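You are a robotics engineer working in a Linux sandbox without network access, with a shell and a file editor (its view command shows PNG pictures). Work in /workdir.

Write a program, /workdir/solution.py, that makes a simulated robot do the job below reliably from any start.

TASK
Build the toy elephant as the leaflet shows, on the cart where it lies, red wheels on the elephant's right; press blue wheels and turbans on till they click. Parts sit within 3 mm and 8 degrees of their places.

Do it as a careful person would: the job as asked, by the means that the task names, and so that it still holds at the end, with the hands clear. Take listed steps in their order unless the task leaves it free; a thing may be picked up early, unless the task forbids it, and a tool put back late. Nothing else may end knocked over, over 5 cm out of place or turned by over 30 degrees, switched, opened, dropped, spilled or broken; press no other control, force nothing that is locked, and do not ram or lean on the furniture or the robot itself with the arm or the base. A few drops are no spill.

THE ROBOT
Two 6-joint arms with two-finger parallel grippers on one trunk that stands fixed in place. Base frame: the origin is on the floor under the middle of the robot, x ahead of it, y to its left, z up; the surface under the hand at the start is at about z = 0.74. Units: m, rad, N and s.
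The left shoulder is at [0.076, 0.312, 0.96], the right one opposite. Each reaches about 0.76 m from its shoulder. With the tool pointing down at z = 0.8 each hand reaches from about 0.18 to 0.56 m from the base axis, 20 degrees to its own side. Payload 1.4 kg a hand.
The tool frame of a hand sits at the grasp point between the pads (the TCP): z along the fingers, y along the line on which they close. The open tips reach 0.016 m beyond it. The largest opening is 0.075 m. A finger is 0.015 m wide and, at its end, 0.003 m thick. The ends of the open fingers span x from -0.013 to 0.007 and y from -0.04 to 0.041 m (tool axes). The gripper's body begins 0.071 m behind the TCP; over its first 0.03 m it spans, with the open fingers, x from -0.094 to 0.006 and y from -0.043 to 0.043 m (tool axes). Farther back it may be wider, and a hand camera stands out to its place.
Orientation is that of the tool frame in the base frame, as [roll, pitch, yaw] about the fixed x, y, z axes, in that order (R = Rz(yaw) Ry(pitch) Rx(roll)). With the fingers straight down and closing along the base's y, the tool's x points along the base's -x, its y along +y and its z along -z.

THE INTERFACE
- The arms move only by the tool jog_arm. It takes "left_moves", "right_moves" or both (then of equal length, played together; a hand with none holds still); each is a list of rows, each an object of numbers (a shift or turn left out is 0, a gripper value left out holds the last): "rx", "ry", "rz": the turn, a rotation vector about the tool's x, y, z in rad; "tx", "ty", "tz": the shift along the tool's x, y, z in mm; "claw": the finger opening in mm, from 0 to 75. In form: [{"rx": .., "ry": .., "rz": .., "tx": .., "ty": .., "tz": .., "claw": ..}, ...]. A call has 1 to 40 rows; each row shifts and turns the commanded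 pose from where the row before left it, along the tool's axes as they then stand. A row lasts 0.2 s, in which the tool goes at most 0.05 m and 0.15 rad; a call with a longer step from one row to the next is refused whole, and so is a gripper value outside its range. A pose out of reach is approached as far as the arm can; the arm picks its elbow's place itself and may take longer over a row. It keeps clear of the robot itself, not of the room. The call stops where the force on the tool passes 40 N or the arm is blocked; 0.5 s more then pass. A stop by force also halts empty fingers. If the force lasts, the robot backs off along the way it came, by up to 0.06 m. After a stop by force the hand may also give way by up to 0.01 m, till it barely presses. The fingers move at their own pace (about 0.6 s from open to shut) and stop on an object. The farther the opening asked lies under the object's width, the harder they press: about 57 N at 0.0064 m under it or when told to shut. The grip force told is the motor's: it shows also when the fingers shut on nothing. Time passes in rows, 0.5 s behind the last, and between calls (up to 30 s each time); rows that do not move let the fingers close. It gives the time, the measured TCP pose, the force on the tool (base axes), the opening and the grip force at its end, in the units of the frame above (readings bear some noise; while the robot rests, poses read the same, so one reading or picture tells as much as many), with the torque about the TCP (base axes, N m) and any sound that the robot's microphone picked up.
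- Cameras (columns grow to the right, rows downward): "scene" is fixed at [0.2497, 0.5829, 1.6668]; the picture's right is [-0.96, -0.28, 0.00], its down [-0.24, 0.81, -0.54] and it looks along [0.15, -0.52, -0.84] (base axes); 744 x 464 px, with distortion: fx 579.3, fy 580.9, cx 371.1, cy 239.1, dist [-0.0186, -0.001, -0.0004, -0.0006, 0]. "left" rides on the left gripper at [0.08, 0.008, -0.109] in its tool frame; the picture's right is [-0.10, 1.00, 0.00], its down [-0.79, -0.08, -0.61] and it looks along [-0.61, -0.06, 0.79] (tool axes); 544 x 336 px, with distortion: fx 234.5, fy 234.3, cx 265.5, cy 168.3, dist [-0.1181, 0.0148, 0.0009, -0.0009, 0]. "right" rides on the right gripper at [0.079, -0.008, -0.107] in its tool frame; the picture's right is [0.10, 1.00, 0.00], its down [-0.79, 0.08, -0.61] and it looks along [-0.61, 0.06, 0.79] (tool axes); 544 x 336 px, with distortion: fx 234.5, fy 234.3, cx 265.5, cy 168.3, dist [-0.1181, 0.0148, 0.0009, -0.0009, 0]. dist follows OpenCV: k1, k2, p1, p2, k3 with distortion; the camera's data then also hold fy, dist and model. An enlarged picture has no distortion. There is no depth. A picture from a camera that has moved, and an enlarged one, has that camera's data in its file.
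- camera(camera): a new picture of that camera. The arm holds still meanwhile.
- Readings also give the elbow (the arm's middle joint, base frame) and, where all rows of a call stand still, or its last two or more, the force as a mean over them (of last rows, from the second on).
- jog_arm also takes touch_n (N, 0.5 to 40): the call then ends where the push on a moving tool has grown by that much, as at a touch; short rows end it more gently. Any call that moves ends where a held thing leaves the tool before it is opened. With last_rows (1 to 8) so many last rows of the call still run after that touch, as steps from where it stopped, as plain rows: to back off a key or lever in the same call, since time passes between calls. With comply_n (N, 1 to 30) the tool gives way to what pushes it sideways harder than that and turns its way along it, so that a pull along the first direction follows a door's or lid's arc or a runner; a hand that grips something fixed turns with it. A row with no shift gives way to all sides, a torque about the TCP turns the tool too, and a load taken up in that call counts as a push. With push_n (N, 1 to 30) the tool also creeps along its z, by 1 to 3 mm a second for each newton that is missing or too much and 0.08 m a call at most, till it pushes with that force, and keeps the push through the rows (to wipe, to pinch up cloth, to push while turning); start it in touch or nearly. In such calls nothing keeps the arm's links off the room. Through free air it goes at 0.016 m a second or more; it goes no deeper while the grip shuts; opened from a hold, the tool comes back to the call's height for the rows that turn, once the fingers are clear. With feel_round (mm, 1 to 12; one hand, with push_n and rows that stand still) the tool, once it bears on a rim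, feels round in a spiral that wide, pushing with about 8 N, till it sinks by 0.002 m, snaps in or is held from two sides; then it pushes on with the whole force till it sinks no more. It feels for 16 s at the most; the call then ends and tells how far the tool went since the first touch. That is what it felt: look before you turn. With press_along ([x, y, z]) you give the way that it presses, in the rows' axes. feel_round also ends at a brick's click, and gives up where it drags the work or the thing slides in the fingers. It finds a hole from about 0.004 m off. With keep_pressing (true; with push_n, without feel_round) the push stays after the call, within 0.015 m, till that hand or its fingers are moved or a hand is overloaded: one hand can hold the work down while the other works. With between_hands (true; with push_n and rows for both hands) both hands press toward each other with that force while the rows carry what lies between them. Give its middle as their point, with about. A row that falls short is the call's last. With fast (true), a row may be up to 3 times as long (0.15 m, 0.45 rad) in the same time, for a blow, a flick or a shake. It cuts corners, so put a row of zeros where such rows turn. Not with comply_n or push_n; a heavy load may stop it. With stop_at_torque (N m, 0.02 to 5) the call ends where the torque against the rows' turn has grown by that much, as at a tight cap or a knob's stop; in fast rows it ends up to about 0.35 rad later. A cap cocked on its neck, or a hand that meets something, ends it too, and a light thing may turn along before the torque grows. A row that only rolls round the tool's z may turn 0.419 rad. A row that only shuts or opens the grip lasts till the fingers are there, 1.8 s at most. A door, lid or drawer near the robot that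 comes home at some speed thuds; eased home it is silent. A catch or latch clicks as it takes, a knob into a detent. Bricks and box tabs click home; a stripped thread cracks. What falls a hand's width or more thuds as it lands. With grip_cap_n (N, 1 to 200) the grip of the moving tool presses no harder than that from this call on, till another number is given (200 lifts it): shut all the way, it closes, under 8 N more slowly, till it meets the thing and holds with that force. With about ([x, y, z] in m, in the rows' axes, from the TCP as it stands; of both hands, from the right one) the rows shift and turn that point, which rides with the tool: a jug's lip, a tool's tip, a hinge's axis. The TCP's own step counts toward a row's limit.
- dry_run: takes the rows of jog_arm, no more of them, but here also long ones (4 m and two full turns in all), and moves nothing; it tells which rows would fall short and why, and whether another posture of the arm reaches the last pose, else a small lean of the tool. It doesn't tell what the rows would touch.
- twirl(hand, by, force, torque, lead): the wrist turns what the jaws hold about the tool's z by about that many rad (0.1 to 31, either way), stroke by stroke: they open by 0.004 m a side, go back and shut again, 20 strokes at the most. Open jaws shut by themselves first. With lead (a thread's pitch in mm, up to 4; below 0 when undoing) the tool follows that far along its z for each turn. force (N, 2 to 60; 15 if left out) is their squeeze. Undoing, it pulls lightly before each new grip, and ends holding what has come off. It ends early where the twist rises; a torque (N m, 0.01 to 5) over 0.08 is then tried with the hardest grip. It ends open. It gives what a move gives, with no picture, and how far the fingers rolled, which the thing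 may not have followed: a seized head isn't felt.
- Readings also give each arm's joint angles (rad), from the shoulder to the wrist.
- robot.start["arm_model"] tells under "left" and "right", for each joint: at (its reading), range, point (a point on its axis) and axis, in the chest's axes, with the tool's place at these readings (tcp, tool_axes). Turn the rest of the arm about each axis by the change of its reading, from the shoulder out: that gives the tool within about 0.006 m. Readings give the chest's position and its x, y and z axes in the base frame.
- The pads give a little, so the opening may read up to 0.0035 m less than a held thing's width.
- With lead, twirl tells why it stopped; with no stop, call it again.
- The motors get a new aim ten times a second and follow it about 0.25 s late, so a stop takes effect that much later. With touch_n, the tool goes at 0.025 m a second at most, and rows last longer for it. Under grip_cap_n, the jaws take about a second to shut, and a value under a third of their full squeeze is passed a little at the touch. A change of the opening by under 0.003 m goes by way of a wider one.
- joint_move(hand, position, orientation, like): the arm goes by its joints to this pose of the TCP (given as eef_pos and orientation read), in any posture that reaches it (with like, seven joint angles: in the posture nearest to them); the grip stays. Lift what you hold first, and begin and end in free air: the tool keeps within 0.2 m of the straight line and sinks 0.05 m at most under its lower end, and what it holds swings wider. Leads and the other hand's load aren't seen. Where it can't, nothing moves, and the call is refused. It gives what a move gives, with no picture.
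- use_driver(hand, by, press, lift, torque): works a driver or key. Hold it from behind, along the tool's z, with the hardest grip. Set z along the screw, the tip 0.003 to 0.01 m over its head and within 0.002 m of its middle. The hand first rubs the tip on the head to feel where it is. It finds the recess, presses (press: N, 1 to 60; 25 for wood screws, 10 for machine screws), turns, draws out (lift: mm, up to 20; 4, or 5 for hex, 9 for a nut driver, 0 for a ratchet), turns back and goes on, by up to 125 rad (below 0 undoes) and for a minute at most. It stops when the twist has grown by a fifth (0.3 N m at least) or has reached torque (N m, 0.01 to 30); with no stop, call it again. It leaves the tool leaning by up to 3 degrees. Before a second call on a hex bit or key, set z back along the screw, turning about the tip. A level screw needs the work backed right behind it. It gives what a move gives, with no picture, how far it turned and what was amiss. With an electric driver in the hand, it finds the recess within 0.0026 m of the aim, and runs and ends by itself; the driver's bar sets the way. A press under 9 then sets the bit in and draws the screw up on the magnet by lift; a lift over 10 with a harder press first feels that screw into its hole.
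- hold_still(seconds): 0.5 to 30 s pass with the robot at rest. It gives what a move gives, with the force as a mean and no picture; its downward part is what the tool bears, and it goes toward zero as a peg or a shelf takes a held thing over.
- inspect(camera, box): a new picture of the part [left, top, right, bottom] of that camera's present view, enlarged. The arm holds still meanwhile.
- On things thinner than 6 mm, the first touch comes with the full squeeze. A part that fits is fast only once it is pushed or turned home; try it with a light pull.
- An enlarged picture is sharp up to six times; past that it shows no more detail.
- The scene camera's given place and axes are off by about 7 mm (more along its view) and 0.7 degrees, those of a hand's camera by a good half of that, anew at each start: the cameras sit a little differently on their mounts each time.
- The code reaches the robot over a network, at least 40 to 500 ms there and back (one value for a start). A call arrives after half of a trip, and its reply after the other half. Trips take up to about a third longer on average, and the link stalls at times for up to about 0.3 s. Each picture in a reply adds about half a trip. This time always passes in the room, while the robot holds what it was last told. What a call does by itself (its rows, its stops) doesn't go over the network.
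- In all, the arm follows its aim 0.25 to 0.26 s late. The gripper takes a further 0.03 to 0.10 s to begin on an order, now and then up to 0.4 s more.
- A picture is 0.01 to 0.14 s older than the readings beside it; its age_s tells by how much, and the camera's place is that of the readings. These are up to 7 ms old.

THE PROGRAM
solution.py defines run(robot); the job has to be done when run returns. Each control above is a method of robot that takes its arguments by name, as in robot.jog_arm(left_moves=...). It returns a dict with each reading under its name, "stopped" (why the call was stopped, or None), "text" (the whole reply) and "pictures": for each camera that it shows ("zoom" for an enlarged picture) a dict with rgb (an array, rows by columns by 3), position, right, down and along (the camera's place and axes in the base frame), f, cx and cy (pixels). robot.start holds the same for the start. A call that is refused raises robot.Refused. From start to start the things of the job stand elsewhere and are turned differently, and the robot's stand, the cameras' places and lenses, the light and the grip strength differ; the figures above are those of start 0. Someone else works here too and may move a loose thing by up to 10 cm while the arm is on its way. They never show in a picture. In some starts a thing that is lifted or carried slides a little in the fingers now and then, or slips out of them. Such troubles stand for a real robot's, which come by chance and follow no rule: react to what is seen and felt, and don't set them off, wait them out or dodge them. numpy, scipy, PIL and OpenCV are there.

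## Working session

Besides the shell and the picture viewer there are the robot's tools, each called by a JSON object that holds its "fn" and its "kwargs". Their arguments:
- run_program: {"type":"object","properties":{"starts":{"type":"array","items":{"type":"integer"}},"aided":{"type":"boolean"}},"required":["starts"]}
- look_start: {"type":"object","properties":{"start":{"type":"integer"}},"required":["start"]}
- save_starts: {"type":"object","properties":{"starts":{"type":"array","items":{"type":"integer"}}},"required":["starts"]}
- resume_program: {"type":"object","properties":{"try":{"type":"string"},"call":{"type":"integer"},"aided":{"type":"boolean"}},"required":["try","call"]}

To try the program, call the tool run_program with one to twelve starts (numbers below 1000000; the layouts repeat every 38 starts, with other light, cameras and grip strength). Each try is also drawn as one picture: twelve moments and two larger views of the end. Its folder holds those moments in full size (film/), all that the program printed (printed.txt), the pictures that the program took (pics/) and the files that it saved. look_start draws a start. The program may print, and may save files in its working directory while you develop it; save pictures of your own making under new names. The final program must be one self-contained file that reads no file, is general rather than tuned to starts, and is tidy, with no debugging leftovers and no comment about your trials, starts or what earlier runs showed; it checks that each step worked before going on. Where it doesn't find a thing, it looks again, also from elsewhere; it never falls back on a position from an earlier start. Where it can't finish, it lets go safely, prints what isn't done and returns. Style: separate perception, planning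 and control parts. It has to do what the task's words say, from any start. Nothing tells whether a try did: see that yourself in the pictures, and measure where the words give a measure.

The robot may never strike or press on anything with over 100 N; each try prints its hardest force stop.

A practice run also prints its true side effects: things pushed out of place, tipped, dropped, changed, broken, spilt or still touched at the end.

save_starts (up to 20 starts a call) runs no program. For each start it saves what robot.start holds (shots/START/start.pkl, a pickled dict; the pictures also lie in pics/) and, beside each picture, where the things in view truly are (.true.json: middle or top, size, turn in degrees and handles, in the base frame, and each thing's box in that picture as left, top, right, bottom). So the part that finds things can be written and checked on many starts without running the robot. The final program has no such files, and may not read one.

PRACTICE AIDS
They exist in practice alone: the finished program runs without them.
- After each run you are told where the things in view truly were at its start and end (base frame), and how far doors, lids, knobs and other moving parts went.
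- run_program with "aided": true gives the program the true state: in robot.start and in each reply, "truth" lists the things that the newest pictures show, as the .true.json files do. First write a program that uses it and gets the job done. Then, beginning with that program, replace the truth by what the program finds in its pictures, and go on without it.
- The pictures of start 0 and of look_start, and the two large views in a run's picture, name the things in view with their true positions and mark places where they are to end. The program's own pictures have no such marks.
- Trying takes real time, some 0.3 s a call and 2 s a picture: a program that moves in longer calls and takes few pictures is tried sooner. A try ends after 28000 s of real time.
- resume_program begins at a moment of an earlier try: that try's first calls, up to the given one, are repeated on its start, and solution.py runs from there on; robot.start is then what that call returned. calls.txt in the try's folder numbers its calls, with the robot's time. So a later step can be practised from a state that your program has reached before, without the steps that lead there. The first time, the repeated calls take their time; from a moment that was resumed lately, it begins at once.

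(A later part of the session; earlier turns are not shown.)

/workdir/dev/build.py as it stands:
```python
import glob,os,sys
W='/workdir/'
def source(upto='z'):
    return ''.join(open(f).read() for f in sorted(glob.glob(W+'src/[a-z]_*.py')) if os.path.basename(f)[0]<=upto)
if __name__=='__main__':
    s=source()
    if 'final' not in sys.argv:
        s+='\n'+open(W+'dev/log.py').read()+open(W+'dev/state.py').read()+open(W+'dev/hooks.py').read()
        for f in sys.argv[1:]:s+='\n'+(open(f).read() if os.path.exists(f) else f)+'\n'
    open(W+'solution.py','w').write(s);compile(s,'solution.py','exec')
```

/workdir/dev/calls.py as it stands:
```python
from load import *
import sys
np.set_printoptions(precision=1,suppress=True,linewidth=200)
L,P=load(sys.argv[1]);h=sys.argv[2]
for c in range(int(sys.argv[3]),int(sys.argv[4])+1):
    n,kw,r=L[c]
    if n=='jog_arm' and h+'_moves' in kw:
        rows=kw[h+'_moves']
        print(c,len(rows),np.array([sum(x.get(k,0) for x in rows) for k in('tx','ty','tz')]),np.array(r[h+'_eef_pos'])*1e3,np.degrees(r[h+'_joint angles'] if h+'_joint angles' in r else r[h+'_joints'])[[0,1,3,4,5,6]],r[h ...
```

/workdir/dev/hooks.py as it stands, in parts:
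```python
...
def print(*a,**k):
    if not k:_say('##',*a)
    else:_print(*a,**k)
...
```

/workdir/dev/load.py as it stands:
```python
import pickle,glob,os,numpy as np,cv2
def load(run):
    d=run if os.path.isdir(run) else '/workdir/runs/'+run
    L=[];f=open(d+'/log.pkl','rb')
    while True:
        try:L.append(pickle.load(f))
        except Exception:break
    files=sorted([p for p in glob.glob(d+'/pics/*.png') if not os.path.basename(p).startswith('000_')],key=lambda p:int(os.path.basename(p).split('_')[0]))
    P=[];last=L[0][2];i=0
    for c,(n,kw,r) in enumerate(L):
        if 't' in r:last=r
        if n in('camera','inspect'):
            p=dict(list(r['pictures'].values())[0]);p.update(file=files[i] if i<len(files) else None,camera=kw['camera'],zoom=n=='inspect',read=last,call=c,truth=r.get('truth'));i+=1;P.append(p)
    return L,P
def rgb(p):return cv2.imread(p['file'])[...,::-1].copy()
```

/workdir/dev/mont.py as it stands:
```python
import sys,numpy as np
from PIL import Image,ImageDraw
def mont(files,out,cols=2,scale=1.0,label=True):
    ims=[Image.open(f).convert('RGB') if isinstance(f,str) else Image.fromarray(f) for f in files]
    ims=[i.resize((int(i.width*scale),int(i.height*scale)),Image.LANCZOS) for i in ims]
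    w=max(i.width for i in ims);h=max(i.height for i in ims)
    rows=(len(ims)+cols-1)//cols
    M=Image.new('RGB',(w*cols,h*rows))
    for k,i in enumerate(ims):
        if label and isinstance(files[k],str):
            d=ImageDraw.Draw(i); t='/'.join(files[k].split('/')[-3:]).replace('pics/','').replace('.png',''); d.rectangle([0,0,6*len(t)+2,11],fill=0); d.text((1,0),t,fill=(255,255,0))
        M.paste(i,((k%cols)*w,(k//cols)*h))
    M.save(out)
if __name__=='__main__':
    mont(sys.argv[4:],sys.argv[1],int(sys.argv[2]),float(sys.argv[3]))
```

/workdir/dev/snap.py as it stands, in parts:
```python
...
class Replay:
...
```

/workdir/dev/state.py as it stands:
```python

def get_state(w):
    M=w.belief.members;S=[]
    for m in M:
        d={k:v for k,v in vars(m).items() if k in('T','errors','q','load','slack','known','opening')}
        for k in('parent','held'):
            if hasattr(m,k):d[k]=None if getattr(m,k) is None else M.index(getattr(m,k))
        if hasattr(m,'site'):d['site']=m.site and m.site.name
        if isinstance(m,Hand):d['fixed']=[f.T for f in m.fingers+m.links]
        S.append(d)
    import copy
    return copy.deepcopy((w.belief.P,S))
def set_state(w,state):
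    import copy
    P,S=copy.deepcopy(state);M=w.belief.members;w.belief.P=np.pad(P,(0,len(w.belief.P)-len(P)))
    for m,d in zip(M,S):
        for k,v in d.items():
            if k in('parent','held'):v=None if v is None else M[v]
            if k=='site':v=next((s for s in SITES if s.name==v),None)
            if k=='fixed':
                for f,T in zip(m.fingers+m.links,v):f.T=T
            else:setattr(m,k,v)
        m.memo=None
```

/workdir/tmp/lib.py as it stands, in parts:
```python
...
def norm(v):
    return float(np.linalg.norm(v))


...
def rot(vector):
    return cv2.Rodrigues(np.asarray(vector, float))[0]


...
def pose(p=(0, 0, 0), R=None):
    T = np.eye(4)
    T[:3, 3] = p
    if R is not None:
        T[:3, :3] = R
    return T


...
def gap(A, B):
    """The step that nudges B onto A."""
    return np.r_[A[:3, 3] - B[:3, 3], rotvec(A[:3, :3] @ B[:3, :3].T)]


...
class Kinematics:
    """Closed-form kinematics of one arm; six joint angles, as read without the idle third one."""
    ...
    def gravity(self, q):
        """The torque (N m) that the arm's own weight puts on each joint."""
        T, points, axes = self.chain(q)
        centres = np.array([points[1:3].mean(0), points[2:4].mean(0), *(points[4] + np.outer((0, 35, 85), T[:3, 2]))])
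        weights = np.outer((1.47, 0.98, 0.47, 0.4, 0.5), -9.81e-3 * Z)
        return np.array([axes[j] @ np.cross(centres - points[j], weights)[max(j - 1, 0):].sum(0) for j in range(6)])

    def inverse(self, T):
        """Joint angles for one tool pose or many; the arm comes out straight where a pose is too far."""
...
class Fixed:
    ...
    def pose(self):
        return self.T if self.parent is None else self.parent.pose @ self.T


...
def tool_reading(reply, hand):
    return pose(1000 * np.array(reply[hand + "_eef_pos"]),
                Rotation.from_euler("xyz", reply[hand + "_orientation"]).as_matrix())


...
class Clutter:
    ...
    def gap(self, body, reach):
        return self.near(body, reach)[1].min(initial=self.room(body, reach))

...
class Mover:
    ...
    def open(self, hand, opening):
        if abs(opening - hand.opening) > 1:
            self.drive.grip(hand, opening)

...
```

```bash
cd /workdir/dev && python calls.py 023_start13 right 195 206;  python calls.py 023_start13 right 616 646; cat > t34.py <<'E'
from snap import *
import sys
r=Replay(sys.argv[1]);name=sys.argv[2]
np.set_printoptions(precision=1,suppress=True,linewidth=200)
h=r.w.hands[name];T=tool_reading(r.L[0][2],name)
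for c,(n,kw,rep) in enumerate(r.L):
    if name+'_moves' not in kw:continue
    for row in kw[name+'_moves']:
        T=T@pose([row.get(k,0) for k in('tx','ty','tz')],rot(np.array([row.get(k,0) for k in('rx','ry','rz')],float)))
    R=tool_reading(rep,name)
    if int(sys.argv[3])<=c<=int(sys.argv[4]) and (c<210 or c>610 or c%40==0 or len(sys.argv)>5):
        g=gap(R,T);print(c,g[:3],np.degrees(g[3:]),np.degrees(h.kinematics.inverse(R)-h.kinematics.inverse(T)),np.degrees(h.kinematics.inverse(T)))
E
python t34.py 023_start13 right 180 660
```

```text
196 2 [-8.7 -2.5 -0.2] [385.6  21.8 783.8] [ 55.   36.9 128.4 -35.3 107.5 -48.7] [-0.5, -1.8, 0.3] 0.0462 []
197 2 [-3.   2.5  3. ] [385.6  26.8 783.7] [ 55.4  37.5 127.5 -35.2 107.9 -48.4] [-0.4, -1.1, -0.2] 0.0462 []
199 1 [-2.9 -0.4  0.4] [386.9  28.7 784.1] [ 55.3  37.5 126.7 -34.1 107.7 -48.2] [0.9, 1.8, -2.8] 0.0462 []
200 1 [ 1.9  1.1 -1.1] [385.4  29.5 783.6] [ 55.5  37.6 127.1 -34.9 107.6 -48.2] [1.6, 0.7, 0.5] 0.0462 []
201 3 [-5.3  0.7  3.5] [385.4  32.1 782.9] [ 56.   38.1 125.9 -33.7 108.8 -47.8] [-1.0, -1.0, 1.4] 0.0462 []
202 24 [-10.2  -3.9  -0.9] [384.6  36.2 783.7] [ 56.1  38.2 126.  -34.5 107.8 -48.3] [1.0, -1.2, 0.1] 0.0462 []
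203 4 [1.6 4.6 5.4] [385.   35.3 782.2] [ 56.7  38.6 124.  -30.6 109.8 -47.8] [-3.6, -6.8, 4.1] 0.0462 []
204 24 [-4.  -4.3 -4.2] [384.5  36.5 783.5] [ 56.3  38.3 125.4 -33.5 108.3 -48. ] [0.7, -2.0, 0.2] 0.0462 []
205 4 [4.1 4.3 4.1] [385.   35.5 782.2] [ 56.7  38.5 124.  -30.7 109.8 -47.8] [-3.4, -4.4, 3.2] 0.0462 []
206 24 [-4.2 -4.2 -4.1] [384.6  36.9 783.3] [ 56.2  38.2 125.4 -33.3 108.  -48.1] [1.0, -1.2, -0.6] 0.0462 []
616 24 [-6.6 -4.1 -3. ] [385.2  38.3 783.3] [ 55.   37.9 126.9 -36.3 104.3 -48.3] [0.4, -1.8, 0.3] 0.0462 []
617 3 [6.6 4.1 2.8] [385.5  37.8 782.5] [ 55.2  37.9 126.1 -34.5 105.  -48.2] [-2.4, -3.9, 4.0] 0.0462 []
618 24 [-7.  -4.  -2.8] [385.3  38.1 783.6] [ 55.1  37.8 126.8 -36.  104.3 -48.4] [-0.7, -1.7, 0.3] 0.0462 []
619 6 [26.1 -2.2 -9.3] [386.5  22.8 782.1] [ 53.2  36.8 130.3 -39.  102.2 -49.5] [2.0, 1.8, -0.5] 0.0462 []
620 2 [0.9 1.9 0.7] [386.6  19.8 781.4] [ 53.5  36.8 129.9 -37.6 104.  -49.1] [0.7, -1.1, -1.0] 0.0462 []
621 2 [-1.6  0.7 -0.8] [385.3  21.1 782.1] [ 54.1  36.8 129.7 -37.3 104.9 -49. ] [-0.8, -1.3, -0.8] 0.0462 []
622 1 [-1.6  0.2 -0.1] [385.2  23.4 783.3] [ 54.3  36.7 129.3 -36.9 105.1 -48.9] [0.8, 0.7, -2.2] 0.0462 []
623 1 [-0.9  1.5  0.2] [383.6  24.3 782.8] [ 54.6  36.8 129.1 -36.5 105.5 -48.8] [-0.9, -1.6, 1.0] 0.0462 []
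624 2 [-0.8  0.1  0.1] [383.5  25.3 783. ] [ 54.7  36.8 128.8 -36.  105.3 -48.8] [0.3, -0.5, -0.8] 0.0462 []
625 2 [0.  1.  0.3] [384.3  26.5 783.4] [ 54.6  36.8 128.6 -35.8 105.1 -48.8] [0.9, 1.6, -0.8] 0.0462 []
626 2 [ 0.4  1.5 -0.6] [382.5  27.  783.3] [ 55.   36.8 128.5 -35.7 105.7 -48.7] [1.1, -1.4, 1.2] 0.0462 []
627 2 [-1.6 -2.   0.2] [382.3  27.3 780.8] [ 54.1  36.8 129.5 -37.3 102.6 -49. ] [0.0, 0.8, -0.8] 0.0462 []
630 3 [ 9.8 -1.  -3.7] [384.4  18.4 781.4] [ 51.7  36.  132.7 -41.4  98.4 -50.1] [1.1, 2.4, -2.2] 0.0462 []
632 40 [  47.9 -133.7  -61.7] [ 344.5 -139.9  819.7] [ 33.2  18.3 121.1  36.  112.1  87.4] [0.5, 0.7, 1.1] 0.0462 []
633 5 [ 5.7 -0.5 25.5] [ 347.3 -143.9  794.7] [ 32.8  22.4 122.4  32.1 112.9  93. ] [-0.1, -0.1, 0.4] 0.0462 []
637 4 [ 9.7 -4.3  5.4] [ 342.  -140.3  785.8] [ 34.2  23.4 123.7  30.6 113.6  96.2] [-0.3, 0.2, 0.2] 0.0462 []
638 2 [ 2.   5.3 -6.2] [ 340.9 -136.9  786.7] [ 34.7  23.4 123.3  31.  113.3  96.5] [-0.3, -1.3, -1.4] 0.0462 []
639 2 [ 0.  -1.7  0.1] [ 340.8 -137.2  786.6] [ 34.6  23.4 123.4  30.9 113.3  96.2] [-0.2, -0.8, -1.6] 0.0462 []
640 2 [ 0.6  0.9 -1.1] [ 341.8 -135.2  788. ] [ 34.8  23.1 123.4  30.7 113.3  96.2] [1.4, 0.1, -0.6] 0.0462 []
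641 2 [ 0.8 -1.5  1. ] [ 341.2 -135.8  787.6] [ 35.   23.1 123.5  30.8 113.6  96.4] [1.1, 0.8, 0.1] 0.0462 []
642 2 [ 1.4  1.4 -1.1] [ 340.  -134.5  787.5] [ 35.1  23.2 123.5  30.9 113.3  96.4] [-1.0, -1.6, 0.0] 0.0462 []
643 2 [-1.   0.1  0.2] [ 340.5 -134.4  787.7] [ 35.2  23.2 123.5  30.8 113.6  96.4] [0.6, 0.1, 0.4] 0.0462 []
644 2 [ 0.4 -0.6 -0.2] [ 339.8 -134.5  787.9] [ 35.3  23.1 123.5  31.  113.5  96.3] [2.9, 1.4, -2.0] 0.0462 []
645 2 [0.2 0.7 0.3] [ 340.4 -133.9  787.6] [ 35.2  23.1 123.5  30.7 113.3  96.2] [1.7, 0.6, -0.5] 0.0462 []
646 2 [-1.9  3.3  4. ] [ 346.5 -134.   787.7] [ 34.5  23.2 123.6  28.7 113.4  93.6] [0.1, 0.4, 1.0] 0.0462 []
181 [1.1 0.3 2. ] [-0.1 -0.5  0.2] [ 0.1 -0.3  0.  -0.   0.3 -0.2] [ 27.   41.8  95.5  28.1  67.5 -56.8]
182 [-1.3 -2.4 -5.1] [-0.3  0.4 -0.2] [-0.2  0.4  0.5 -0.5  0.1  0. ] [ 27.1  38.3  93.5  32.7  67.7 -57.1]
186 [ 1.  -0.2  0.9] [-0.1  0.1  0. ] [-0.2 -0.2 -0.2  0.5 -0.2 -0.1] [ 53.9  37.2 130.2 -38.2 105.7 -49.8]
196 [-0.5 -2.3 -1.9] [-0.3  0.2  0.2] [-0.2  0.   0.4 -0.1 -0.3 -0.3] [ 55.1  36.9 128.  -35.2 107.9 -48.5]
197 [-0.1 -1.6  0.5] [ 0.1 -0.2  0.3] [-0.2 -0.2  0.6 -0.7 -0.2 -0.4] [ 55.6  37.7 126.9 -34.4 108.2 -48. ]
199 [ 1.4 -2.4 -0.2] [-0.3  0.1 -0.2] [-0.3 -0.1  0.   0.3 -0.  -0.1] [ 55.6  37.6 126.6 -34.3 107.6 -48.1]
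200 [0.9 0.5 0.1] [0.3 0.3 0.1] [-0.2 -0.  -0.1  0.1 -0.5  0.1] [ 55.7  37.6 127.2 -34.9 108.1 -48.2]
201 [ 0.3 -3.2  0.1] [-0.3 -0.2 -0.3] [-0.2 -0.2  0.5 -0.2  0.3 -0.2] [ 56.2  38.4 125.5 -33.6 108.6 -47.6]
202 [-0.2 -7.5 -6. ] [-1.6  0.2 -0.6] [-0.2  0.5  0.3  0.5  0.8 -0.3] [ 56.4  37.7 125.6 -35.  107.1 -47.9]
203 [-0.5 -9.9 -0.5] [-2.   0.2 -0.3] [-0.4 -0.8  0.9  1.5  0.6 -0.8] [ 57.   39.4 123.1 -32.  109.2 -47. ]
204 [ -0.3 -10.1  -6.2] [-2.   0.4 -1. ] [-0.3  0.3  0.5  1.1  1.1 -0.2] [ 56.6  38.  125.  -34.6 107.2 -47.7]
205 [-0.5 -9.7 -0.5] [-1.9  0.  -0.4] [-0.3 -0.8  0.9  1.2  0.7 -0.8] [ 57.   39.4 123.1 -32.  109.2 -47. ]
206 [ -0.2 -10.   -6.3] [-2.2  0.5 -0.7] [-0.4  0.2  0.4  1.4  0.8 -0.4] [ 56.6  38.  124.9 -34.6 107.2 -47.7]
207 [-1.  -9.7 -0.7] [-2.1 -0.1 -0.5] [-0.2 -0.7  0.8  1.3  1.1 -0.7] [ 57.   39.4 123.1 -32.  109.2 -47. ]
208 [  0.  -10.1  -6.2] [-1.9  0.5 -0.8] [-0.4  0.2  0.5  1.1  0.7 -0.3] [ 56.6  38.  125.  -34.6 107.2 -47.7]
209 [-0.8 -9.8 -0.5] [-2.   0.2 -0.4] [-0.3 -0.9  0.8  1.6  0.6 -0.7] [ 57.   39.4 123.1 -32.  109.2 -47. ]
240 [ -0.2 -10.8  -6.7] [-2.2  0.5 -0.7] [-0.5  0.2  0.6  1.2  0.7 -0.5] [ 56.7  38.  124.8 -34.5 107.3 -47.7]
280 [ -0.4 -10.1  -6. ] [-1.8  0.8 -0.4] [-0.6 -0.   0.7  1.2  0.1 -0.4] [ 56.6  38.  124.9 -34.5 107.3 -47.7]
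320 [ -0.2 -10.9  -6.6] [-2.   0.6 -0.2] [-0.7  0.1  0.9  0.7  0.1 -0.8] [ 56.7  38.1 124.7 -34.4 107.3 -47.7]
360 [ -0.2 -10.3  -6.2] [-1.5  0.8  0.2] [-0.9 -0.1  1.1  0.5 -0.7 -0.8] [ 56.7  38.1 124.7 -34.4 107.4 -47.6]
400 [  0.1 -10.6  -6.8] [-1.2  1.   0.4] [-1.1 -0.1  1.3  0.1 -1.2 -0.9] [ 56.7  38.1 124.7 -34.4 107.4 -47.6]
440 [ -0.1 -10.4  -6.2] [-0.9  0.8  0.7] [-1.1 -0.2  1.7 -0.6 -1.6 -1.1] [ 56.8  38.2 124.6 -34.3 107.4 -47.6]
480 [  0.1 -10.7  -6.3] [-0.4  0.8  1.1] [-1.4 -0.2  2.2 -1.5 -2.2 -1.2] [ 56.8  38.2 124.5 -34.3 107.4 -47.6]
520 [  0.4 -10.8  -6.1] [-0.3  1.1  1.1] [-1.5 -0.3  2.1 -1.3 -2.5 -1.1] [ 56.8  38.2 124.5 -34.3 107.4 -47.6]
560 [  0.1 -10.7  -6.4] [0.2 1.  1.2] [-1.6 -0.3  2.5 -2.1 -2.8 -1.1] [ 56.8  38.2 124.4 -34.2 107.4 -47.6]
600 [  0.1 -11.1  -6.3] [0.7 1.3 1.2] [-1.8 -0.4  2.8 -2.5 -3.3 -0.7] [ 56.8  38.2 124.4 -34.2 107.5 -47.6]
611 [ 0.  -7.6  0.1] [1.5 1.1 2.1] [-1.8 -1.4  3.1 -2.7 -4.1 -1.3] [ 57.   39.4 123.1 -32.  109.2 -47. ]
612 [  0.5 -11.2  -6.2] [0.5 1.4 1.4] [-1.9 -0.4  2.6 -2.1 -3.4 -0.9] [ 56.9  38.3 124.3 -34.1 107.5 -47.5]
613 [-0.3 -7.6 -0.2] [1.6 1.  2. ] [-1.7 -1.4  3.2 -3.  -4.  -1.1] [ 57.   39.4 123.1 -32.  109.2 -47. ]
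614 [  0.7 -11.4  -6.2] [0.4 1.3 1.1] [-1.8 -0.4  2.5 -1.9 -3.1 -0.8] [ 56.9  38.3 124.3 -34.1 107.5 -47.5]
615 [-0.3 -7.9 -0. ] [1.5 1.  2.2] [-1.7 -1.4  3.3 -2.9 -4.1 -1.3] [ 57.   39.4 123.1 -32.  109.2 -47. ]
616 [  0.3 -11.1  -6.5] [0.5 1.3 1.2] [-1.8 -0.4  2.6 -2.1 -3.1 -0.8] [ 56.8  38.2 124.3 -34.2 107.5 -47.5]
617 [-0.  -7.4 -0.2] [1.5 1.2 2.1] [-1.8 -1.4  3.  -2.6 -4.2 -1.2] [ 57.   39.4 123.1 -32.  109.2 -47. ]
618 [  0.5 -11.8  -6.1] [0.4 1.4 1.2] [-1.8 -0.5  2.7 -2.  -3.2 -0.9] [ 56.9  38.3 124.2 -34.1 107.5 -47.5]
619 [-0.4  0.5 -4.8] [2.5 1.5 2.8] [-1.6  0.2  1.7 -3.2 -5.1 -0.6] [ 54.8  36.5 128.7 -35.8 107.2 -48.9]
620 [ 0.3 -2.2 -3.4] [2.6 1.6 2.7] [-1.9 -0.4  2.3 -3.2 -5.4 -0.9] [ 55.4  37.1 127.6 -34.3 109.3 -48.2]
621 [ 0.4 -2.1 -3.3] [2.8 1.6 2.9] [-2.  -0.5  2.5 -3.8 -5.6 -0.9] [ 56.   37.2 127.2 -33.7 110.4 -48. ]
622 [ 0.9 -1.2 -2.5] [2.9 1.5 2.9] [-1.9 -0.5  2.4 -3.7 -5.5 -0.9] [ 56.3  37.3 126.8 -33.1 110.7 -47.9]
623 [ 0.4 -1.4 -2.1] [2.8 1.4 2.8] [-1.8 -0.6  2.5 -3.7 -5.3 -0.9] [ 56.4  37.4 126.6 -32.7 110.7 -47.9]
624 [ 0.5 -1.1 -2. ] [2.8 1.6 2.8] [-1.9 -0.7  2.4 -3.5 -5.4 -0.9] [ 56.5  37.4 126.4 -32.5 110.7 -47.9]
625 [ 1.7 -0.2 -0.7] [3.  1.5 2.9] [-2.  -0.7  2.2 -3.4 -5.6 -0.9] [ 56.6  37.5 126.3 -32.4 110.7 -47.9]
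626 [1.3 0.8 0. ] [2.8 1.2 2.7] [-1.6 -0.7  2.  -3.3 -5.  -0.9] [ 56.7  37.5 126.5 -32.3 110.7 -47.8]
627 [-0.1 -0.3 -4.3] [2.2 1.7 2.4] [-1.6  0.   1.6 -2.6 -4.8 -0.5] [ 55.6  36.8 127.9 -34.6 107.4 -48.5]
630 [ 1.   1.3 -2.9] [3.  1.2 2.5] [-1.7  0.4  1.5 -3.6 -5.  -0.4] [ 53.4  35.6 131.3 -37.8 103.3 -49.7]
632 [10.5 -1.3 -7.4] [3.2 0.8 3. ] [-3.1  0.5  1.1 -5.3 -3.4 -6.5] [ 36.3  17.8 120.   41.3 115.6  93.9]
633 [ 9.2 -0.4 -7. ] [3.  1.3 2.8] [-2.9  0.8  0.4 -4.4 -3.4 -6.1] [ 35.6  21.5 122.1  36.5 116.2  99.1]
637 [10.1 -0.8 -6.5] [3.2 0.9 2.9] [-3.   0.4  0.9 -5.1 -3.2 -6.5] [ 37.1  23.  122.8  35.8 116.7 102.6]
638 [  6.6  -3.5 -10.6] [2.4 1.7 2.6] [-2.9  1.1  1.1 -4.8 -3.  -6. ] [ 37.6  22.3 122.2  35.9 116.4 102.6]
639 [  8.   -3.  -10.5] [2.7 1.7 2.7] [-3.1  1.2  0.9 -4.9 -3.3 -6.4] [ 37.8  22.2 122.5  35.9 116.6 102.6]
640 [ 8.7 -2.3 -9.9] [2.9 1.6 2.7] [-3.1  1.1  0.9 -5.1 -3.4 -6.4] [ 38.   22.1 122.4  35.9 116.7 102.6]
641 [ 9.4 -2.4 -8.9] [2.9 1.3 2.6] [-3.1  0.8  1.  -5.2 -3.2 -6.3] [ 38.1  22.3 122.6  35.9 116.7 102.6]
642 [ 7.8 -3.3 -9.5] [2.7 1.5 2.7] [-3.1  0.8  1.1 -5.  -3.1 -6.3] [ 38.2  22.3 122.3  35.9 116.4 102.6]
643 [ 7.7 -2.3 -9.6] [2.7 1.5 2.8] [-2.9  0.9  1.  -5.  -3.2 -6.2] [ 38.1  22.3 122.4  35.9 116.7 102.6]
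644 [ 7.7 -2.5 -9.3] [2.4 1.4 3. ] [-2.8  0.9  1.  -5.  -2.9 -6.4] [ 38.1  22.2 122.4  35.9 116.4 102.6]
645 [ 7.7 -2.2 -9.3] [2.6 1.3 3. ] [-2.8  0.8  1.2 -5.2 -3.  -6.4] [ 38.   22.4 122.3  35.9 116.4 102.6]
646 [ 9.1 -0.8 -6.7] [2.8 0.7 2.6] [-2.7  0.6  0.9 -4.9 -2.9 -5.6] [ 37.2  22.6 122.7  33.7 116.3  99.2]
647 [  7.2  -3.2 -10.9] [2.5 1.5 2.4] [-2.9  1.2  1.1 -4.8 -3.3 -5.5] [ 36.5  20.5 121.7  34.7 116.3  96.6]
651 [ 9.6 -2.7 -9.9] [2.9 1.4 2.6] [-3.2  1.   1.  -5.3 -3.3 -6.3] [ 37.4  20.6 121.6  38.2 116.8 102.7]
655 [ 9.  -2.5 -6.7] [2.7 1.1 2.6] [-3.   0.5  0.9 -4.7 -2.9 -6.1] [ 38.   22.8 122.8  35.3 116.4 102.7]
656 [  6.9  -2.8 -10.5] [2.6 1.3 2.8] [-2.9  0.9  1.5 -5.5 -3.  -6.2] [ 38.   22.4 122.2  35.8 116.5 102.7]
657 [ 6.6 -3.1 -9.6] [2.5 1.5 2.8] [-2.8  0.8  1.2 -4.9 -3.  -6.1] [ 37.9  22.4 122.1  35.8 116.5 102.7]
658 [ 8.4 -1.6 -9.3] [2.8 1.1 2.8] [-2.8  0.8  1.2 -5.4 -3.  -6.1] [ 38.   22.4 122.3  35.8 116.6 102.7]
659 [  6.7  -3.6 -10.3] [2.6 1.4 2.8] [-2.9  0.8  1.5 -5.3 -3.  -6.2] [ 37.9  22.4 122.1  35.8 116.5 102.7]
660 [  6.9  -4.  -10. ] [2.5 1.6 3. ] [-3.   0.8  1.3 -5.1 -3.1 -6.6] [ 38.1  22.4 122.   35.8 116.6 102.7]
```

```bash
cd /workdir && sed -n 95,183p src/a_geometry.py
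```

```text
def rz(a):
    c, s = np.cos(a), np.sin(a)
    return np.array([[c, -s, 0], [s, c, 0], [0, 0, 1.0]])


def ry(a):
    c, s = np.cos(a), np.sin(a)
    return np.array([[c, 0, s], [0, 1.0, 0], [-s, 0, c]])


def rx(a):
    c, s = np.cos(a), np.sin(a)
    return np.array([[1.0, 0, 0], [0, c, -s], [0, s, c]])


class Kinematics:
    """Closed-form kinematics of one arm; six joint angles, as read without the idle third one."""

    LOW = np.array([-2.583, -1.535, 0.5, -1.535, 0.035, -2.059])
    HIGH = np.array([3.019, 2.059, 3.054, 1.535, 3.106, 2.059])
    UPPER, FORE, FORE_BEND = 264.0, np.hypot(245, 60), np.arctan2(60, 245)
    WRIST, REACH, OFFSET = 74.0, 166.3, 44.0
    FLANGE = np.array([[0, 0, 1.0], [0, 1, 0], [-1, 0, 0]])

    def __init__(self, hand):
        self.side = SIDE[hand]
        self.base = np.array([60.0, 300 * self.side, 960])

    def chain(self, q):
        """Tool pose, a point on each joint's axis, and the axes."""
        s = self.side
        R1 = rz(-s * q[0])
        shoulder = self.base + 20 * R1[:, 0]
        elbow = shoulder + self.UPPER * (R1 @ ry(q[1]))[:, 2]
        pitch = q[1] + q[2] - np.pi / 2
        fore = elbow + self.FORE * (R1 @ ry(pitch - self.FORE_BEND))[:, 0]
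        R4 = R1 @ ry(pitch + q[3])
        wrist = fore + self.WRIST * R4[:, 0]
        R = R4 @ rz(s * (q[4] - np.pi / 2)) @ rx(-s * q[5]) @ self.FLANGE
        T = pose(wrist + self.REACH * R[:, 2] + self.OFFSET * R[:, 0], R)
        points = np.array([self.base, shoulder, elbow, fore, wrist, wrist])
        axes = np.array([-s * Z, R1[:, 1], R1[:, 1], R1[:, 1], s * R4[:, 2], -s * R[:, 2]])
        return T, points, axes

    def forward(self, q):
        return self.chain(q)[0]

    def jacobian(self, q):
        T, points, axes = self.chain(q)
        return np.vstack([np.cross(axes, T[:3, 3] - points).T, axes.T])

    def gravity(self, q):
        """The torque (N m) that the arm's own weight puts on each joint."""
        T, points, axes = self.chain(q)
        centres = np.array([points[1:3].mean(0), points[2:4].mean(0), *(points[4] + np.outer((0, 35, 85), T[:3, 2]))])
        weights = np.outer((1.47, 0.98, 0.47, 0.4, 0.5), -9.81e-3 * Z)
        return np.array([axes[j] @ np.cross(centres - points[j], weights)[max(j - 1, 0):].sum(0) for j in range(6)])

    def inverse(self, T):
        """Joint angles for one tool pose or many; the arm comes out straight where a pose is too far."""
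        s = self.side
        w = T[..., :3, 3] - self.REACH * T[..., :3, 2] - self.OFFSET * T[..., :3, 0] - self.base
        yaw = np.arctan2(w[..., 1], w[..., 0])
        cos, sin = np.cos(yaw)[..., None], np.sin(yaw)[..., None]
        ahead, aside = cos * T[..., 0, :3] + sin * T[..., 1, :3], cos * T[..., 1, :3] - sin * T[..., 0, :3]
        pitch = np.arctan2(-T[..., 2, 2], ahead[..., 2])
        swing = np.arcsin(np.clip(aside[..., 2], -1, 1))
        roll = np.arctan2(aside[..., 0], aside[..., 1])
        r = np.hypot(w[..., 0], w[..., 1]) - 20 - self.WRIST * np.cos(pitch)
        h = w[..., 2] + self.WRIST * np.sin(pitch)
        bend = np.arccos(np.clip((r * r + h * h - self.UPPER ** 2 - self.FORE ** 2) / (2 * self.UPPER * self.FORE), -1, 1))
        shoulder = np.arctan2(r, h) - np.arctan2(self.FORE * np.sin(bend), self.UPPER + self.FORE * np.cos(bend))
        elbow = bend + self.FORE_BEND
        wrist = wrap(pitch - shoulder - elbow + np.pi / 2)
        return np.stack([-s * yaw, shoulder, elbow, wrist, np.pi / 2 + s * swing, -s * roll], -1)

    def margin(self, q):
        """How far the joints stay inside their ranges; below 0 the pose is out of reach."""
        return np.minimum(q - self.LOW, self.HIGH - q).min(-1)

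    def limited(self, q, margin):
        return np.clip(q, self.LOW + margin, self.HIGH - margin)

    def sweep(self, q, other):
        """About how far the fastest point of the hand travels between two sets of joint angles."""
        motion = self.jacobian((q + other) / 2) @ (other - q)
        return norm(motion[:3]) + 140 * norm(motion[3:])
```

```bash
cd /workdir/dev && cat > t35.py <<'E'
from off import *
import sys
np.set_printoptions(precision=2,suppress=True,linewidth=200)
H={'none':lambda s:s,'1e-4':lambda s:s.round(4),'1e-3':lambda s:s.round(3),'.1deg':lambda s:np.radians(np.degrees(s).round(1)),'.01deg':lambda s:np.radians(np.degrees(s).round(2)),
 'drop1e-3':lambda s:s*(norm(s)>1e-3),'drop1e-4':lambda s:s*(norm(s)>1e-4)}
for run in sys.argv[1:]:
  L,P=load(run)
  for name in('left','right'):
    for hn,f in H.items():
        T=tool_reading(L[0][2],name);E=[]
        for c,(n,kw,rep) in enumerate(L):
            if name+'_moves' not in kw:continue
            if rep['stopped'] or 'out of reach' in rep['text']:break
            for row in kw[name+'_moves']:
                T=T@pose([row.get(k,0) for k in('tx','ty','tz')],rot(f(np.array([row.get(k,0) for k in('rx','ry','rz')],float))))
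            g=gap(tool_reading(rep,name),T);E.append(np.r_[g[:3],np.degrees(g[3:])])
        E=np.array(E);print(run,name,hn,len(E),np.sqrt((E**2).mean(0)),E[-40:].mean(0))
E
python t35.py 023_start13 023_start16 023_start1
```

```text
023_start13 left none 94 [1.32 2.1  2.39 0.33 0.37 0.19] [-0.35  2.   -0.13  0.22  0.07  0.06]
023_start13 left 1e-4 94 [1.33 2.03 2.39 0.33 0.39 0.19] [-0.51  1.88 -0.22  0.25  0.16  0.06]
023_start13 left 1e-3 94 [1.46 2.26 2.56 0.42 0.56 0.39] [-0.47  2.24 -1.25  0.42  0.49  0.47]
023_start13 left .1deg 94 [2.   1.87 2.89 0.46 0.46 0.87] [-2.23  0.54 -1.36  0.39 -0.36 -1.01]
023_start13 left .01deg 94 [1.34 2.03 2.38 0.31 0.37 0.19] [-0.45  1.83 -0.07  0.17  0.03  0.07]
023_start13 left drop1e-3 94 [1.32 1.98 2.59 0.36 0.55 0.26] [-0.94  1.7  -0.7   0.02  0.45 -0.23]
023_start13 left drop1e-4 94 [1.3  2.1  2.39 0.32 0.37 0.2 ] [-0.22  2.01 -0.1   0.21  0.09  0.09]
023_start13 right none 498 [2.75 8.94 5.11 1.52 0.81 1.36] [ 8.14 -2.42 -8.89  2.77  1.26  2.76]
023_start13 right 1e-4 498 [3.96 9.13 5.8  1.76 0.79 2.16] [ 11.91  -3.79 -11.76   3.69   1.4    3.93]
023_start13 right 1e-3 498 [ 8.45  7.92 12.39  5.94  3.06  3.45] [-25.05   0.82 -35.48   9.67  -6.02  -6.28]
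023_start13 right .1deg 498 [ 5.59  9.81 12.63  5.69 15.42  2.55] [-3.71 -5.13 35.87 -6.8  23.07  2.45]
023_start13 right .01deg 498 [0.66 8.92 4.02 1.8  0.27 0.77] [-0.2  -0.07 -0.69 -0.07  0.08  0.19]
023_start13 right drop1e-3 498 [16.83 12.55 13.55  9.82  4.36 10.94] [ 51.17 -25.2   39.13 -11.13   6.05  18.04]
023_start13 right drop1e-4 498 [2.75 8.94 5.11 1.52 0.8  1.37] [ 8.15 -2.43 -8.91  2.77  1.25  2.77]
023_start16 left none 209 [1.22 1.95 2.41 0.45 0.31 0.17] [-0.18  0.03  0.36  0.09  0.04  0.06]
023_start16 left 1e-4 209 [1.24 1.95 2.42 0.47 0.32 0.17] [-0.28  0.01  0.25  0.16  0.05  0.04]
023_start16 left 1e-3 209 [2.45 2.25 2.52 0.61 0.48 0.51] [-3.4  -1.28 -0.71  0.54  0.09 -0.73]
023_start16 left .1deg 209 [2.2  4.5  4.27 0.98 0.54 0.42] [-2.26 -6.03  5.73 -0.94 -0.03 -0.01]
023_start16 left .01deg 209 [1.2  1.98 2.42 0.45 0.32 0.18] [-0.2   0.25  0.45  0.11 -0.01  0.06]
023_start16 left drop1e-3 209 [1.29 2.08 2.81 0.71 0.32 0.19] [-0.08 -0.85 -1.63  0.52 -0.03 -0.08]
023_start16 left drop1e-4 209 [1.24 1.95 2.42 0.46 0.32 0.18] [-0.24 -0.05  0.21  0.11  0.1  -0.07]
023_start16 right none 184 [2.06 2.77 4.18 0.66 0.32 0.35] [ 2.41  0.5   3.38  0.45 -0.17 -0.29]
023_start16 right 1e-4 184 [2.09 2.75 4.29 0.66 0.36 0.36] [ 2.12  0.57  3.71  0.4  -0.3  -0.36]
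023_start16 right 1e-3 184 [1.65 3.67 6.82 1.33 0.57 0.38] [ 1.29 -0.13  3.43  2.06  0.21 -0.22]
023_start16 right .1deg 184 [4.34 3.39 9.24 0.94 1.48 0.82] [ 3.88 -0.21 13.91 -0.9   2.41  0.99]
023_start16 right .01deg 184 [2.46 2.76 4.06 0.68 0.32 0.32] [ 3.29  0.66  2.85  0.53 -0.15 -0.16]
023_start16 right drop1e-3 184 [2.39 2.71 4.33 0.63 0.32 0.31] [ 3.42  0.35  3.8   0.4   0.04 -0.11]
023_start16 right drop1e-4 184 [2.19 2.75 4.15 0.67 0.33 0.32] [ 2.87  0.37  3.22  0.48 -0.19 -0.18]
023_start1 left none 392 [1.43 2.15 2.8  0.4  0.39 0.4 ] [-0.32  0.03  0.79 -0.05  0.07  0.47]
023_start1 left 1e-4 392 [1.5  2.18 2.83 0.4  0.39 0.43] [-0.52  0.15  0.48 -0.08  0.08  0.62]
023_start1 left 1e-3 392 [5.86 3.89 3.94 1.06 0.5  1.58] [ 4.2  -1.45 -1.15 -0.91 -0.13  2.37]
023_start1 left .1deg 392 [4.27 5.29 8.76 2.33 0.71 0.48] [-4.45 -2.33 -4.14  2.85  1.21  0.41]
023_start1 left .01deg 392 [1.29 2.02 2.79 0.4  0.38 0.25] [ 0.11  0.12  1.16 -0.02 -0.07  0.01]
023_start1 left drop1e-3 392 [1.39 2.39 2.93 0.48 0.52 0.42] [-0.55  1.3   0.   -0.42  0.43  0.76]
023_start1 left drop1e-4 392 [1.4  2.14 2.8  0.41 0.39 0.35] [ 0.19  0.17  0.96 -0.01  0.02  0.33]
023_start1 right none 216 [1.59 2.68 4.36 0.51 0.66 0.31] [-0.01  0.36 -0.19  0.04 -0.25 -0.01]
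023_start1 right 1e-4 216 [1.57 2.66 4.29 0.51 0.66 0.31] [-0.38  0.13 -0.52 -0.04 -0.26  0.11]
023_start1 right 1e-3 216 [2.78 2.99 4.48 0.59 0.84 0.56] [ 2.49  0.38 -3.16  0.24 -0.39 -0.79]
023_start1 right .1deg 216 [4.53 3.5  5.43 0.66 1.42 0.59] [ 1.12 -1.58 -1.88  0.56 -1.54 -0.04]
023_start1 right .01deg 216 [1.62 2.63 4.46 0.5  0.61 0.31] [-0.04  0.08  0.56  0.05 -0.06  0.1 ]
023_start1 right drop1e-3 216 [1.68 2.71 4.38 0.51 0.73 0.32] [-0.05  0.5   0.11 -0.08 -0.43  0.02]
023_start1 right drop1e-4 216 [1.58 2.66 4.38 0.51 0.67 0.31] [-0.13  0.22 -0.28  0.1  -0.3   0.04]
```

```bash
cd /workdir/dev && cat > t36.py <<'E'
from off import *
import sys,gzip
np.set_printoptions(precision=2,suppress=True,linewidth=200)
f=lambda s:np.radians(np.degrees(s).round(2))
run,name=sys.argv[1:3]
L,P=load(run);K=Kinematics(name)
T=tool_reading(L[0][2],name)
A={int(p[-7:-3]):p for p in glob.glob(f'/workdir/runs/{run}/snap/a*')}
for c,(n,kw,rep) in enumerate(L):
    if c in A:print('   sag',np.degrees(pickle.load(gzip.open(A[c]))['arms'][name]['sag']))
    if name+'_moves' not in kw:continue
    if rep['stopped'] or 'out of reach' in rep['text']:break
    for row in kw[name+'_moves']:
        T=T@pose([row.get(k,0) for k in('tx','ty','tz')],rot(f(np.array([row.get(k,0) for k in('rx','ry','rz')],float))))
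    if len(kw[name+'_moves'])>=14 and len(kw[name+'_moves'])!=24:
        R=tool_reading(rep,name);q=K.inverse(R)
        print(c,gap(R,T)[:3].round(1),np.degrees(q-K.inverse(T)),K.gravity(q)[1:5].round(1),np.degrees(q).round(0))
E
python t36.py 023_start16 right | tail -75
```

```text
32 [ 1.3  0.1 -3.6] [ 0.08  0.61  0.21 -0.16 -0.27 -0.06] [4.3 5.  0.4 0. ] [-56.  -5. 100.  69.  89.   2.]
   sag [-0.03 -0.18  0.03 -0.   -0.06  0.06]
   sag [-0.03 -0.18  0.03 -0.   -0.06  0.06]
129 [-0.9 -2.6  1.3] [-0.1  -0.73  0.72 -0.2   0.4   0.48] [7.4 4.2 0.6 0.3] [ 35.  23. 118.  16.  61. -45.]
178 [ 1.  -0.1 -1.4] [ 0.07  0.08  0.27 -0.34 -0.23 -0.33] [4.1 5.  0.5 0. ] [-56.  -6. 100.  68.  89.   2.]
   sag [ 0.13  0.08 -0.04  0.04 -0.05  0.1 ]
184 [ 2.6 -1.8  1.6] [-0.5  -0.4   0.13 -0.04  0.13  0.25] [6.  4.1 0.6 0.2] [ 46.  14. 131.  12.  68. -35.]
   sag [-0.06  0.11 -0.42  0.16 -0.18 -0.12]
257 [ 1.1  0.4 -0. ] [ 0.14 -0.08  0.1  -0.17 -0.15 -0.05] [4.2 5.  0.5 0. ] [-56.  -6. 100.  68.  89.   2.]
261 [ 2.4 -2.3  0.9] [-0.33 -0.25  0.15 -0.23  0.37  0.35] [6.2 4.2 1.  0.3] [ 30.  15. 135. -16.  42. -77.]
   sag [ 0.08  0.18 -0.54  0.35 -0.18 -0.11]
294 [-0.3  2.   2.5] [ 0.13 -0.4   0.18 -0.11 -0.36 -0.35] [10.3  4.6  0.2  0.2] [ 23.  45.  75.  50.  70. -62.]
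311 [-1.7 -2.5  0.1] [ 0.02 -0.54  0.84  0.03  0.03 -0.37] [10.2  5.   0.4  0.1] [ 54.  40.  59.  65.  77. -31.]
   sag [-0.16  0.06 -0.28  0.17 -0.32 -0.14]
345 [ 1.6 -0.9 -0.5] [ 0.11  0.06  0.1  -0.46 -0.19 -0.26] [4.2 5.  0.5 0. ] [-57.  -6. 100.  68.  89.   2.]
356 [ 0.4 -1.   0.5] [-0.16 -0.06 -0.04  0.12 -0.11  0.23] [ 9.2  4.6  0.  -0.1] [ 63.  35.  68.  76.  98. -88.]
378 [ 1.4 -0.7  0.6] [ 0.22  0.57 -0.68  0.38  0.03 -0.27] [4.3 5.  0.5 0. ] [-56.  -5. 100.  68.  88.   2.]
382 [ 0.8 -1.2  2.1] [-0.15 -0.3  -0.15  0.28  0.15  0.16] [5.5 5.3 1.  0.3] [ 30.   2. 123.  10.  41. -77.]
   sag [-0.01  0.02 -0.11  0.01  0.04  0.02]
420 [ 0.4  0.3 -1.8] [-0.03  0.28  0.13 -0.03 -0.31 -0.37] [4.3 5.  0.5 0. ] [-57.  -5. 100.  68.  89.   2.]
424 [ 1.5 -1.   2.6] [-0.02 -0.35 -0.27  0.25  0.62  0.6 ] [5.6 5.3 1.  0.3] [ 30.   2. 123.  10.  42. -77.]
   sag [-0.    0.13 -0.08 -0.03 -0.16 -0.14]
442 [ 1.1  0.6 -2.4] [ 0.09  0.28  0.25 -0.17 -0.3  -0.12] [4.3 5.  0.5 0. ] [-56.  -5. 100.  68.  88.   2.]
458 [ 0.3 -1.5  2.2] [-0.19 -0.67  0.46 -0.52  0.33  0.08] [9.1 4.1 0.3 0.5] [ 14.  39.  99.  26.  15. 115.]
   sag [ 0.07  0.28 -0.21  0.35 -0.07 -0.17]
477 [ 2.3  0.2 -1. ] [ 0.15  0.21  0.05 -0.25 -0.35  0.46] [4.3 5.  0.4 0. ] [-56.  -5. 100.  69.  89.   2.]
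497 [-0.2 -1.9  1.9] [-0.2  -0.56  0.31  0.21  0.56 -0.31] [11.3  3.9 -0.5  0.5] [22. 67. 54. 83. 16. 75.]
   sag [ 0.06  0.28 -0.36 -0.   -0.16 -0.1 ]
516 [2.1 0.3 0.5] [ 0.13  0.58 -0.67  0.48 -0.35  0.32] [4.3 5.  0.5 0. ] [-56.  -5.  99.  69.  88.   2.]
   sag [ 0.09  0.01  0.04 -0.17 -0.03 -0.05]
591 [ 3.3 -1.1  5. ] [-0.66  0.04 -1.27  1.06 -0.69 -0.33] [ 6.9  5.6  1.  -0.2] [ 69.   9.  93.  34. 127.  43.]
   sag [ 0.27 -0.17  0.83 -0.55  0.16 -0.01]
613 [ 1.7 -1.   1.4] [-0.01  0.43 -0.7   0.27 -0.26  0.21] [4.3 5.  0.4 0. ] [-56.  -5. 100.  68.  88.   2.]
628 [ 4.  -1.8  6.7] [-0.4  -0.08 -1.46  1.16  0.01 -0.17] [11.   4.6  0.1  0.5] [23. 54. 62. 62. 19. 62.]
   sag [ 0.25 -0.27  1.07 -0.66  0.26 -0.04]
651 [2.2 2.2 5.8] [-0.02 -0.91 -0.28  0.37 -0.52  0.01] [ 9.8  3.1 -1.   0.1] [18. 57. 75. 87. 79. 15.]
671 [ 2.4 -1.   5.3] [-0.32 -0.31 -0.51  0.2  -0.2   0.71] [ 8.7  4.9  1.3 -0. ] [ 37.  28. 114. -53.  35.   4.]
   sag [ 0.17  0.2   0.68 -0.19 -0.01 -0.52]
696 [1.2 0.6 0.9] [ 0.    0.62 -0.81  0.81 -0.31  0.5 ] [4.4 5.  0.4 0. ] [-57.  -4. 100.  69.  88.   2.]
715 [2.9 0.2 7.4] [-0.53 -1.08 -0.65  1.17 -0.53  0.03] [ 4.8  4.6  1.3 -0.1] [ 54.   1. 148. -29. 107.  70.]
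   sag [ 0.23  0.37  0.46 -0.76  0.17 -0.33]
733 [4.  1.9 4.3] [-0.12 -0.54 -0.77  0.56 -0.19  0.15] [4.5 3.4 0.  0. ] [ 24.   8. 138.  34.  87. -73.]
745 [4.2 2.9 8. ] [-0.38 -0.03 -1.81  1.11 -0.1  -0.16] [11.1  4.6  0.   0. ] [ 69.  54.  58.  67.  88. -78.]
748 [3.5 2.3 2.8] [-0.01  0.12 -1.16  1.06 -0.29 -0.33] [ 4.6  3.1 -0.   0. ] [ 24.  11. 140.  29.  87. -73.]
757 [ 3.7  0.2 -2.6] [ 0.48  1.13 -0.52  0.26 -0.26  0.29] [4.4 5.  0.4 0. ] [-56.  -4. 100.  68.  89.   2.]
775 [3.6 0.5 6.8] [-0.43  0.36 -2.01  1.16 -0.23 -0.29] [ 9.2  5.1  0.6 -0.2] [ 62.  31.  64.  63. 108.  49.]
778 [ 2.8 -0.5  0.1] [ 0.22  0.72 -0.69  0.27 -0.24  0.43] [4.2 5.  0.4 0. ] [-56.  -5. 101.  68.  88.   2.]
784 [ 4.  -1.9  7.4] [-0.52  0.04 -1.67  1.23  0.02 -0.05] [8.9 5.2 0.7 0.1] [ 47.  27.  70.  58.  73. -20.]
   sag [ 0.22 -0.37  1.46 -0.9   0.2   0.05]
790 [ 3.8 -1.8 -0.2] [ 0.17  0.97 -0.83  0.06 -0.51 -0.16] [4.3 5.  0.4 0. ] [-56.  -5. 101.  68.  89.   2.]
854 [ 4.3 -1.   7. ] [-0.64 -0.4  -1.02  0.89 -0.09 -0.41] [6.9 4.8 0.3 0.2] [48. 15. 99. 56. 69. 81.]
867 [3.2 2.9 2.5] [-0.29  0.29 -1.08  0.11 -0.46  0.05] [ 4.9  4.5 -0.1 -0.1] [ 42.   3. 110.  69.  98. -67.]
887 [3.8 0.5 7. ] [-0.37  0.66 -2.76  1.28 -0.46  0.08] [11.3  5.   0.4 -0.1] [ 43.  52.  41.  70. 101. -89.]
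903 [3.4 0.7 3.2] [-0.11  0.71 -1.66  0.9  -0.35 -0.23] [8.7 4.8 0.2 0.2] [11. 29. 81. 61. 70. 82.]
916 [ 2.6  0.5 -0.7] [ 0.09  0.58 -0.39  0.21 -0.65  0.17] [4.2 5.  0.4 0. ] [-57.  -6. 101.  68.  89.   2.]
   sag [ 0.29 -0.21  0.77 -0.69  0.37  0.06]
988 [ 4.3 -0.7  4.3] [-0.64 -0.09 -0.77  0.51 -0.21 -0.47] [7.  4.8 0.3 0.2] [48. 16. 99. 56. 69. 81.]
1000 [2.3 1.9 2.4] [-0.32  0.11 -0.85  0.17 -0.46  0.01] [ 4.9  4.5 -0.1 -0.1] [ 42.   3. 110.  69.  98. -67.]
1018 [ 4.3 -0.6  5.6] [-0.51  1.   -3.15  1.64 -0.53 -0.05] [11.3  4.9  0.4 -0.1] [ 43.  53.  40.  71. 101. -90.]
1031 [2.2 0.  2.3] [-0.12  0.43 -1.07  0.64 -0.22 -0.11] [8.6 4.8 0.2 0.2] [11. 28. 82. 61. 70. 82.]
1039 [3.1 0.7 1.2] [ 0.29  0.42 -0.66  0.39 -0.35  0.76] [4.2 5.  0.4 0. ] [-56.  -6. 101.  68.  89.   3.]
   sag [ 0.19 -0.08  0.82 -0.79  0.18 -0.26]
1099 [ 5.1 -1.   6.2] [-0.66 -0.21 -1.16  0.94  0.06 -0.48] [7.  4.8 0.3 0.2] [48. 16. 98. 56. 69. 81.]
1109 [2.7 2.3 3.6] [-0.28  0.37 -1.36  0.63 -0.37  0.1 ] [ 4.9  4.4 -0.1 -0.1] [ 42.   4. 110.  69.  98. -67.]
1123 [ 2.8 -0.4  8.5] [-0.33  0.59 -2.99  1.8  -0.33  0.23] [11.3  5.   0.4 -0.1] [ 43.  52.  41.  71. 101. -89.]
1131 [ 3.1 -0.8  2.2] [-0.28  0.7  -1.48  0.89 -0.29 -0.42] [8.7 4.8 0.2 0.2] [10. 29. 82. 61. 69. 82.]
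1138 [ 3.8  0.2 -0.6] [ 0.15  0.86 -0.68  0.32 -0.71  0.71] [4.2 5.  0.4 0. ] [-57.  -5. 101.  68.  89.   3.]
1140 [1.  1.5 3.2] [ 0.   -0.74 -0.56  1.52 -0.34  0.26] [ 6.1  3.3  1.  -0.2] [ 17.  20. 144. -28. 116.  28.]
1146 [ 1.5  0.2 -0.5] [ 0.23  0.54 -0.43  0.34  0.01  0.4 ] [4.4 5.  0.4 0. ] [-57.  -5. 100.  68.  89.   2.]
   sag [ 0.13 -0.11  0.69 -0.94  0.19 -0.23]
1215 [ 3.8 -0.   6. ] [-0.39 -0.2  -1.12  0.87  0.13 -0.18] [7.  4.8 0.3 0.2] [48. 16. 98. 56. 69. 81.]
1227 [2.7 2.6 3.3] [-0.25  0.27 -1.23  0.42 -0.42  0.17] [ 4.9  4.5 -0.1 -0.1] [ 42.   3. 110.  69.  98. -67.]
1244 [5.2 1.3 7.8] [-0.48  1.68 -4.9   2.47 -0.71 -0.03] [11.4  4.9  0.4 -0.1] [ 43.  54.  38.  72. 101. -90.]
1257 [3.9 0.2 2.7] [-0.2   0.87 -1.77  0.91 -0.41 -0.41] [8.6 4.8 0.3 0.2] [11. 28. 82. 60. 70. 82.]
1266 [ 4.2 -0.2  0.3] [ 0.23  0.98 -0.97  0.45 -0.6   0.79] [4.2 5.  0.4 0. ] [-57.  -6. 102.  68.  89.   3.]
```

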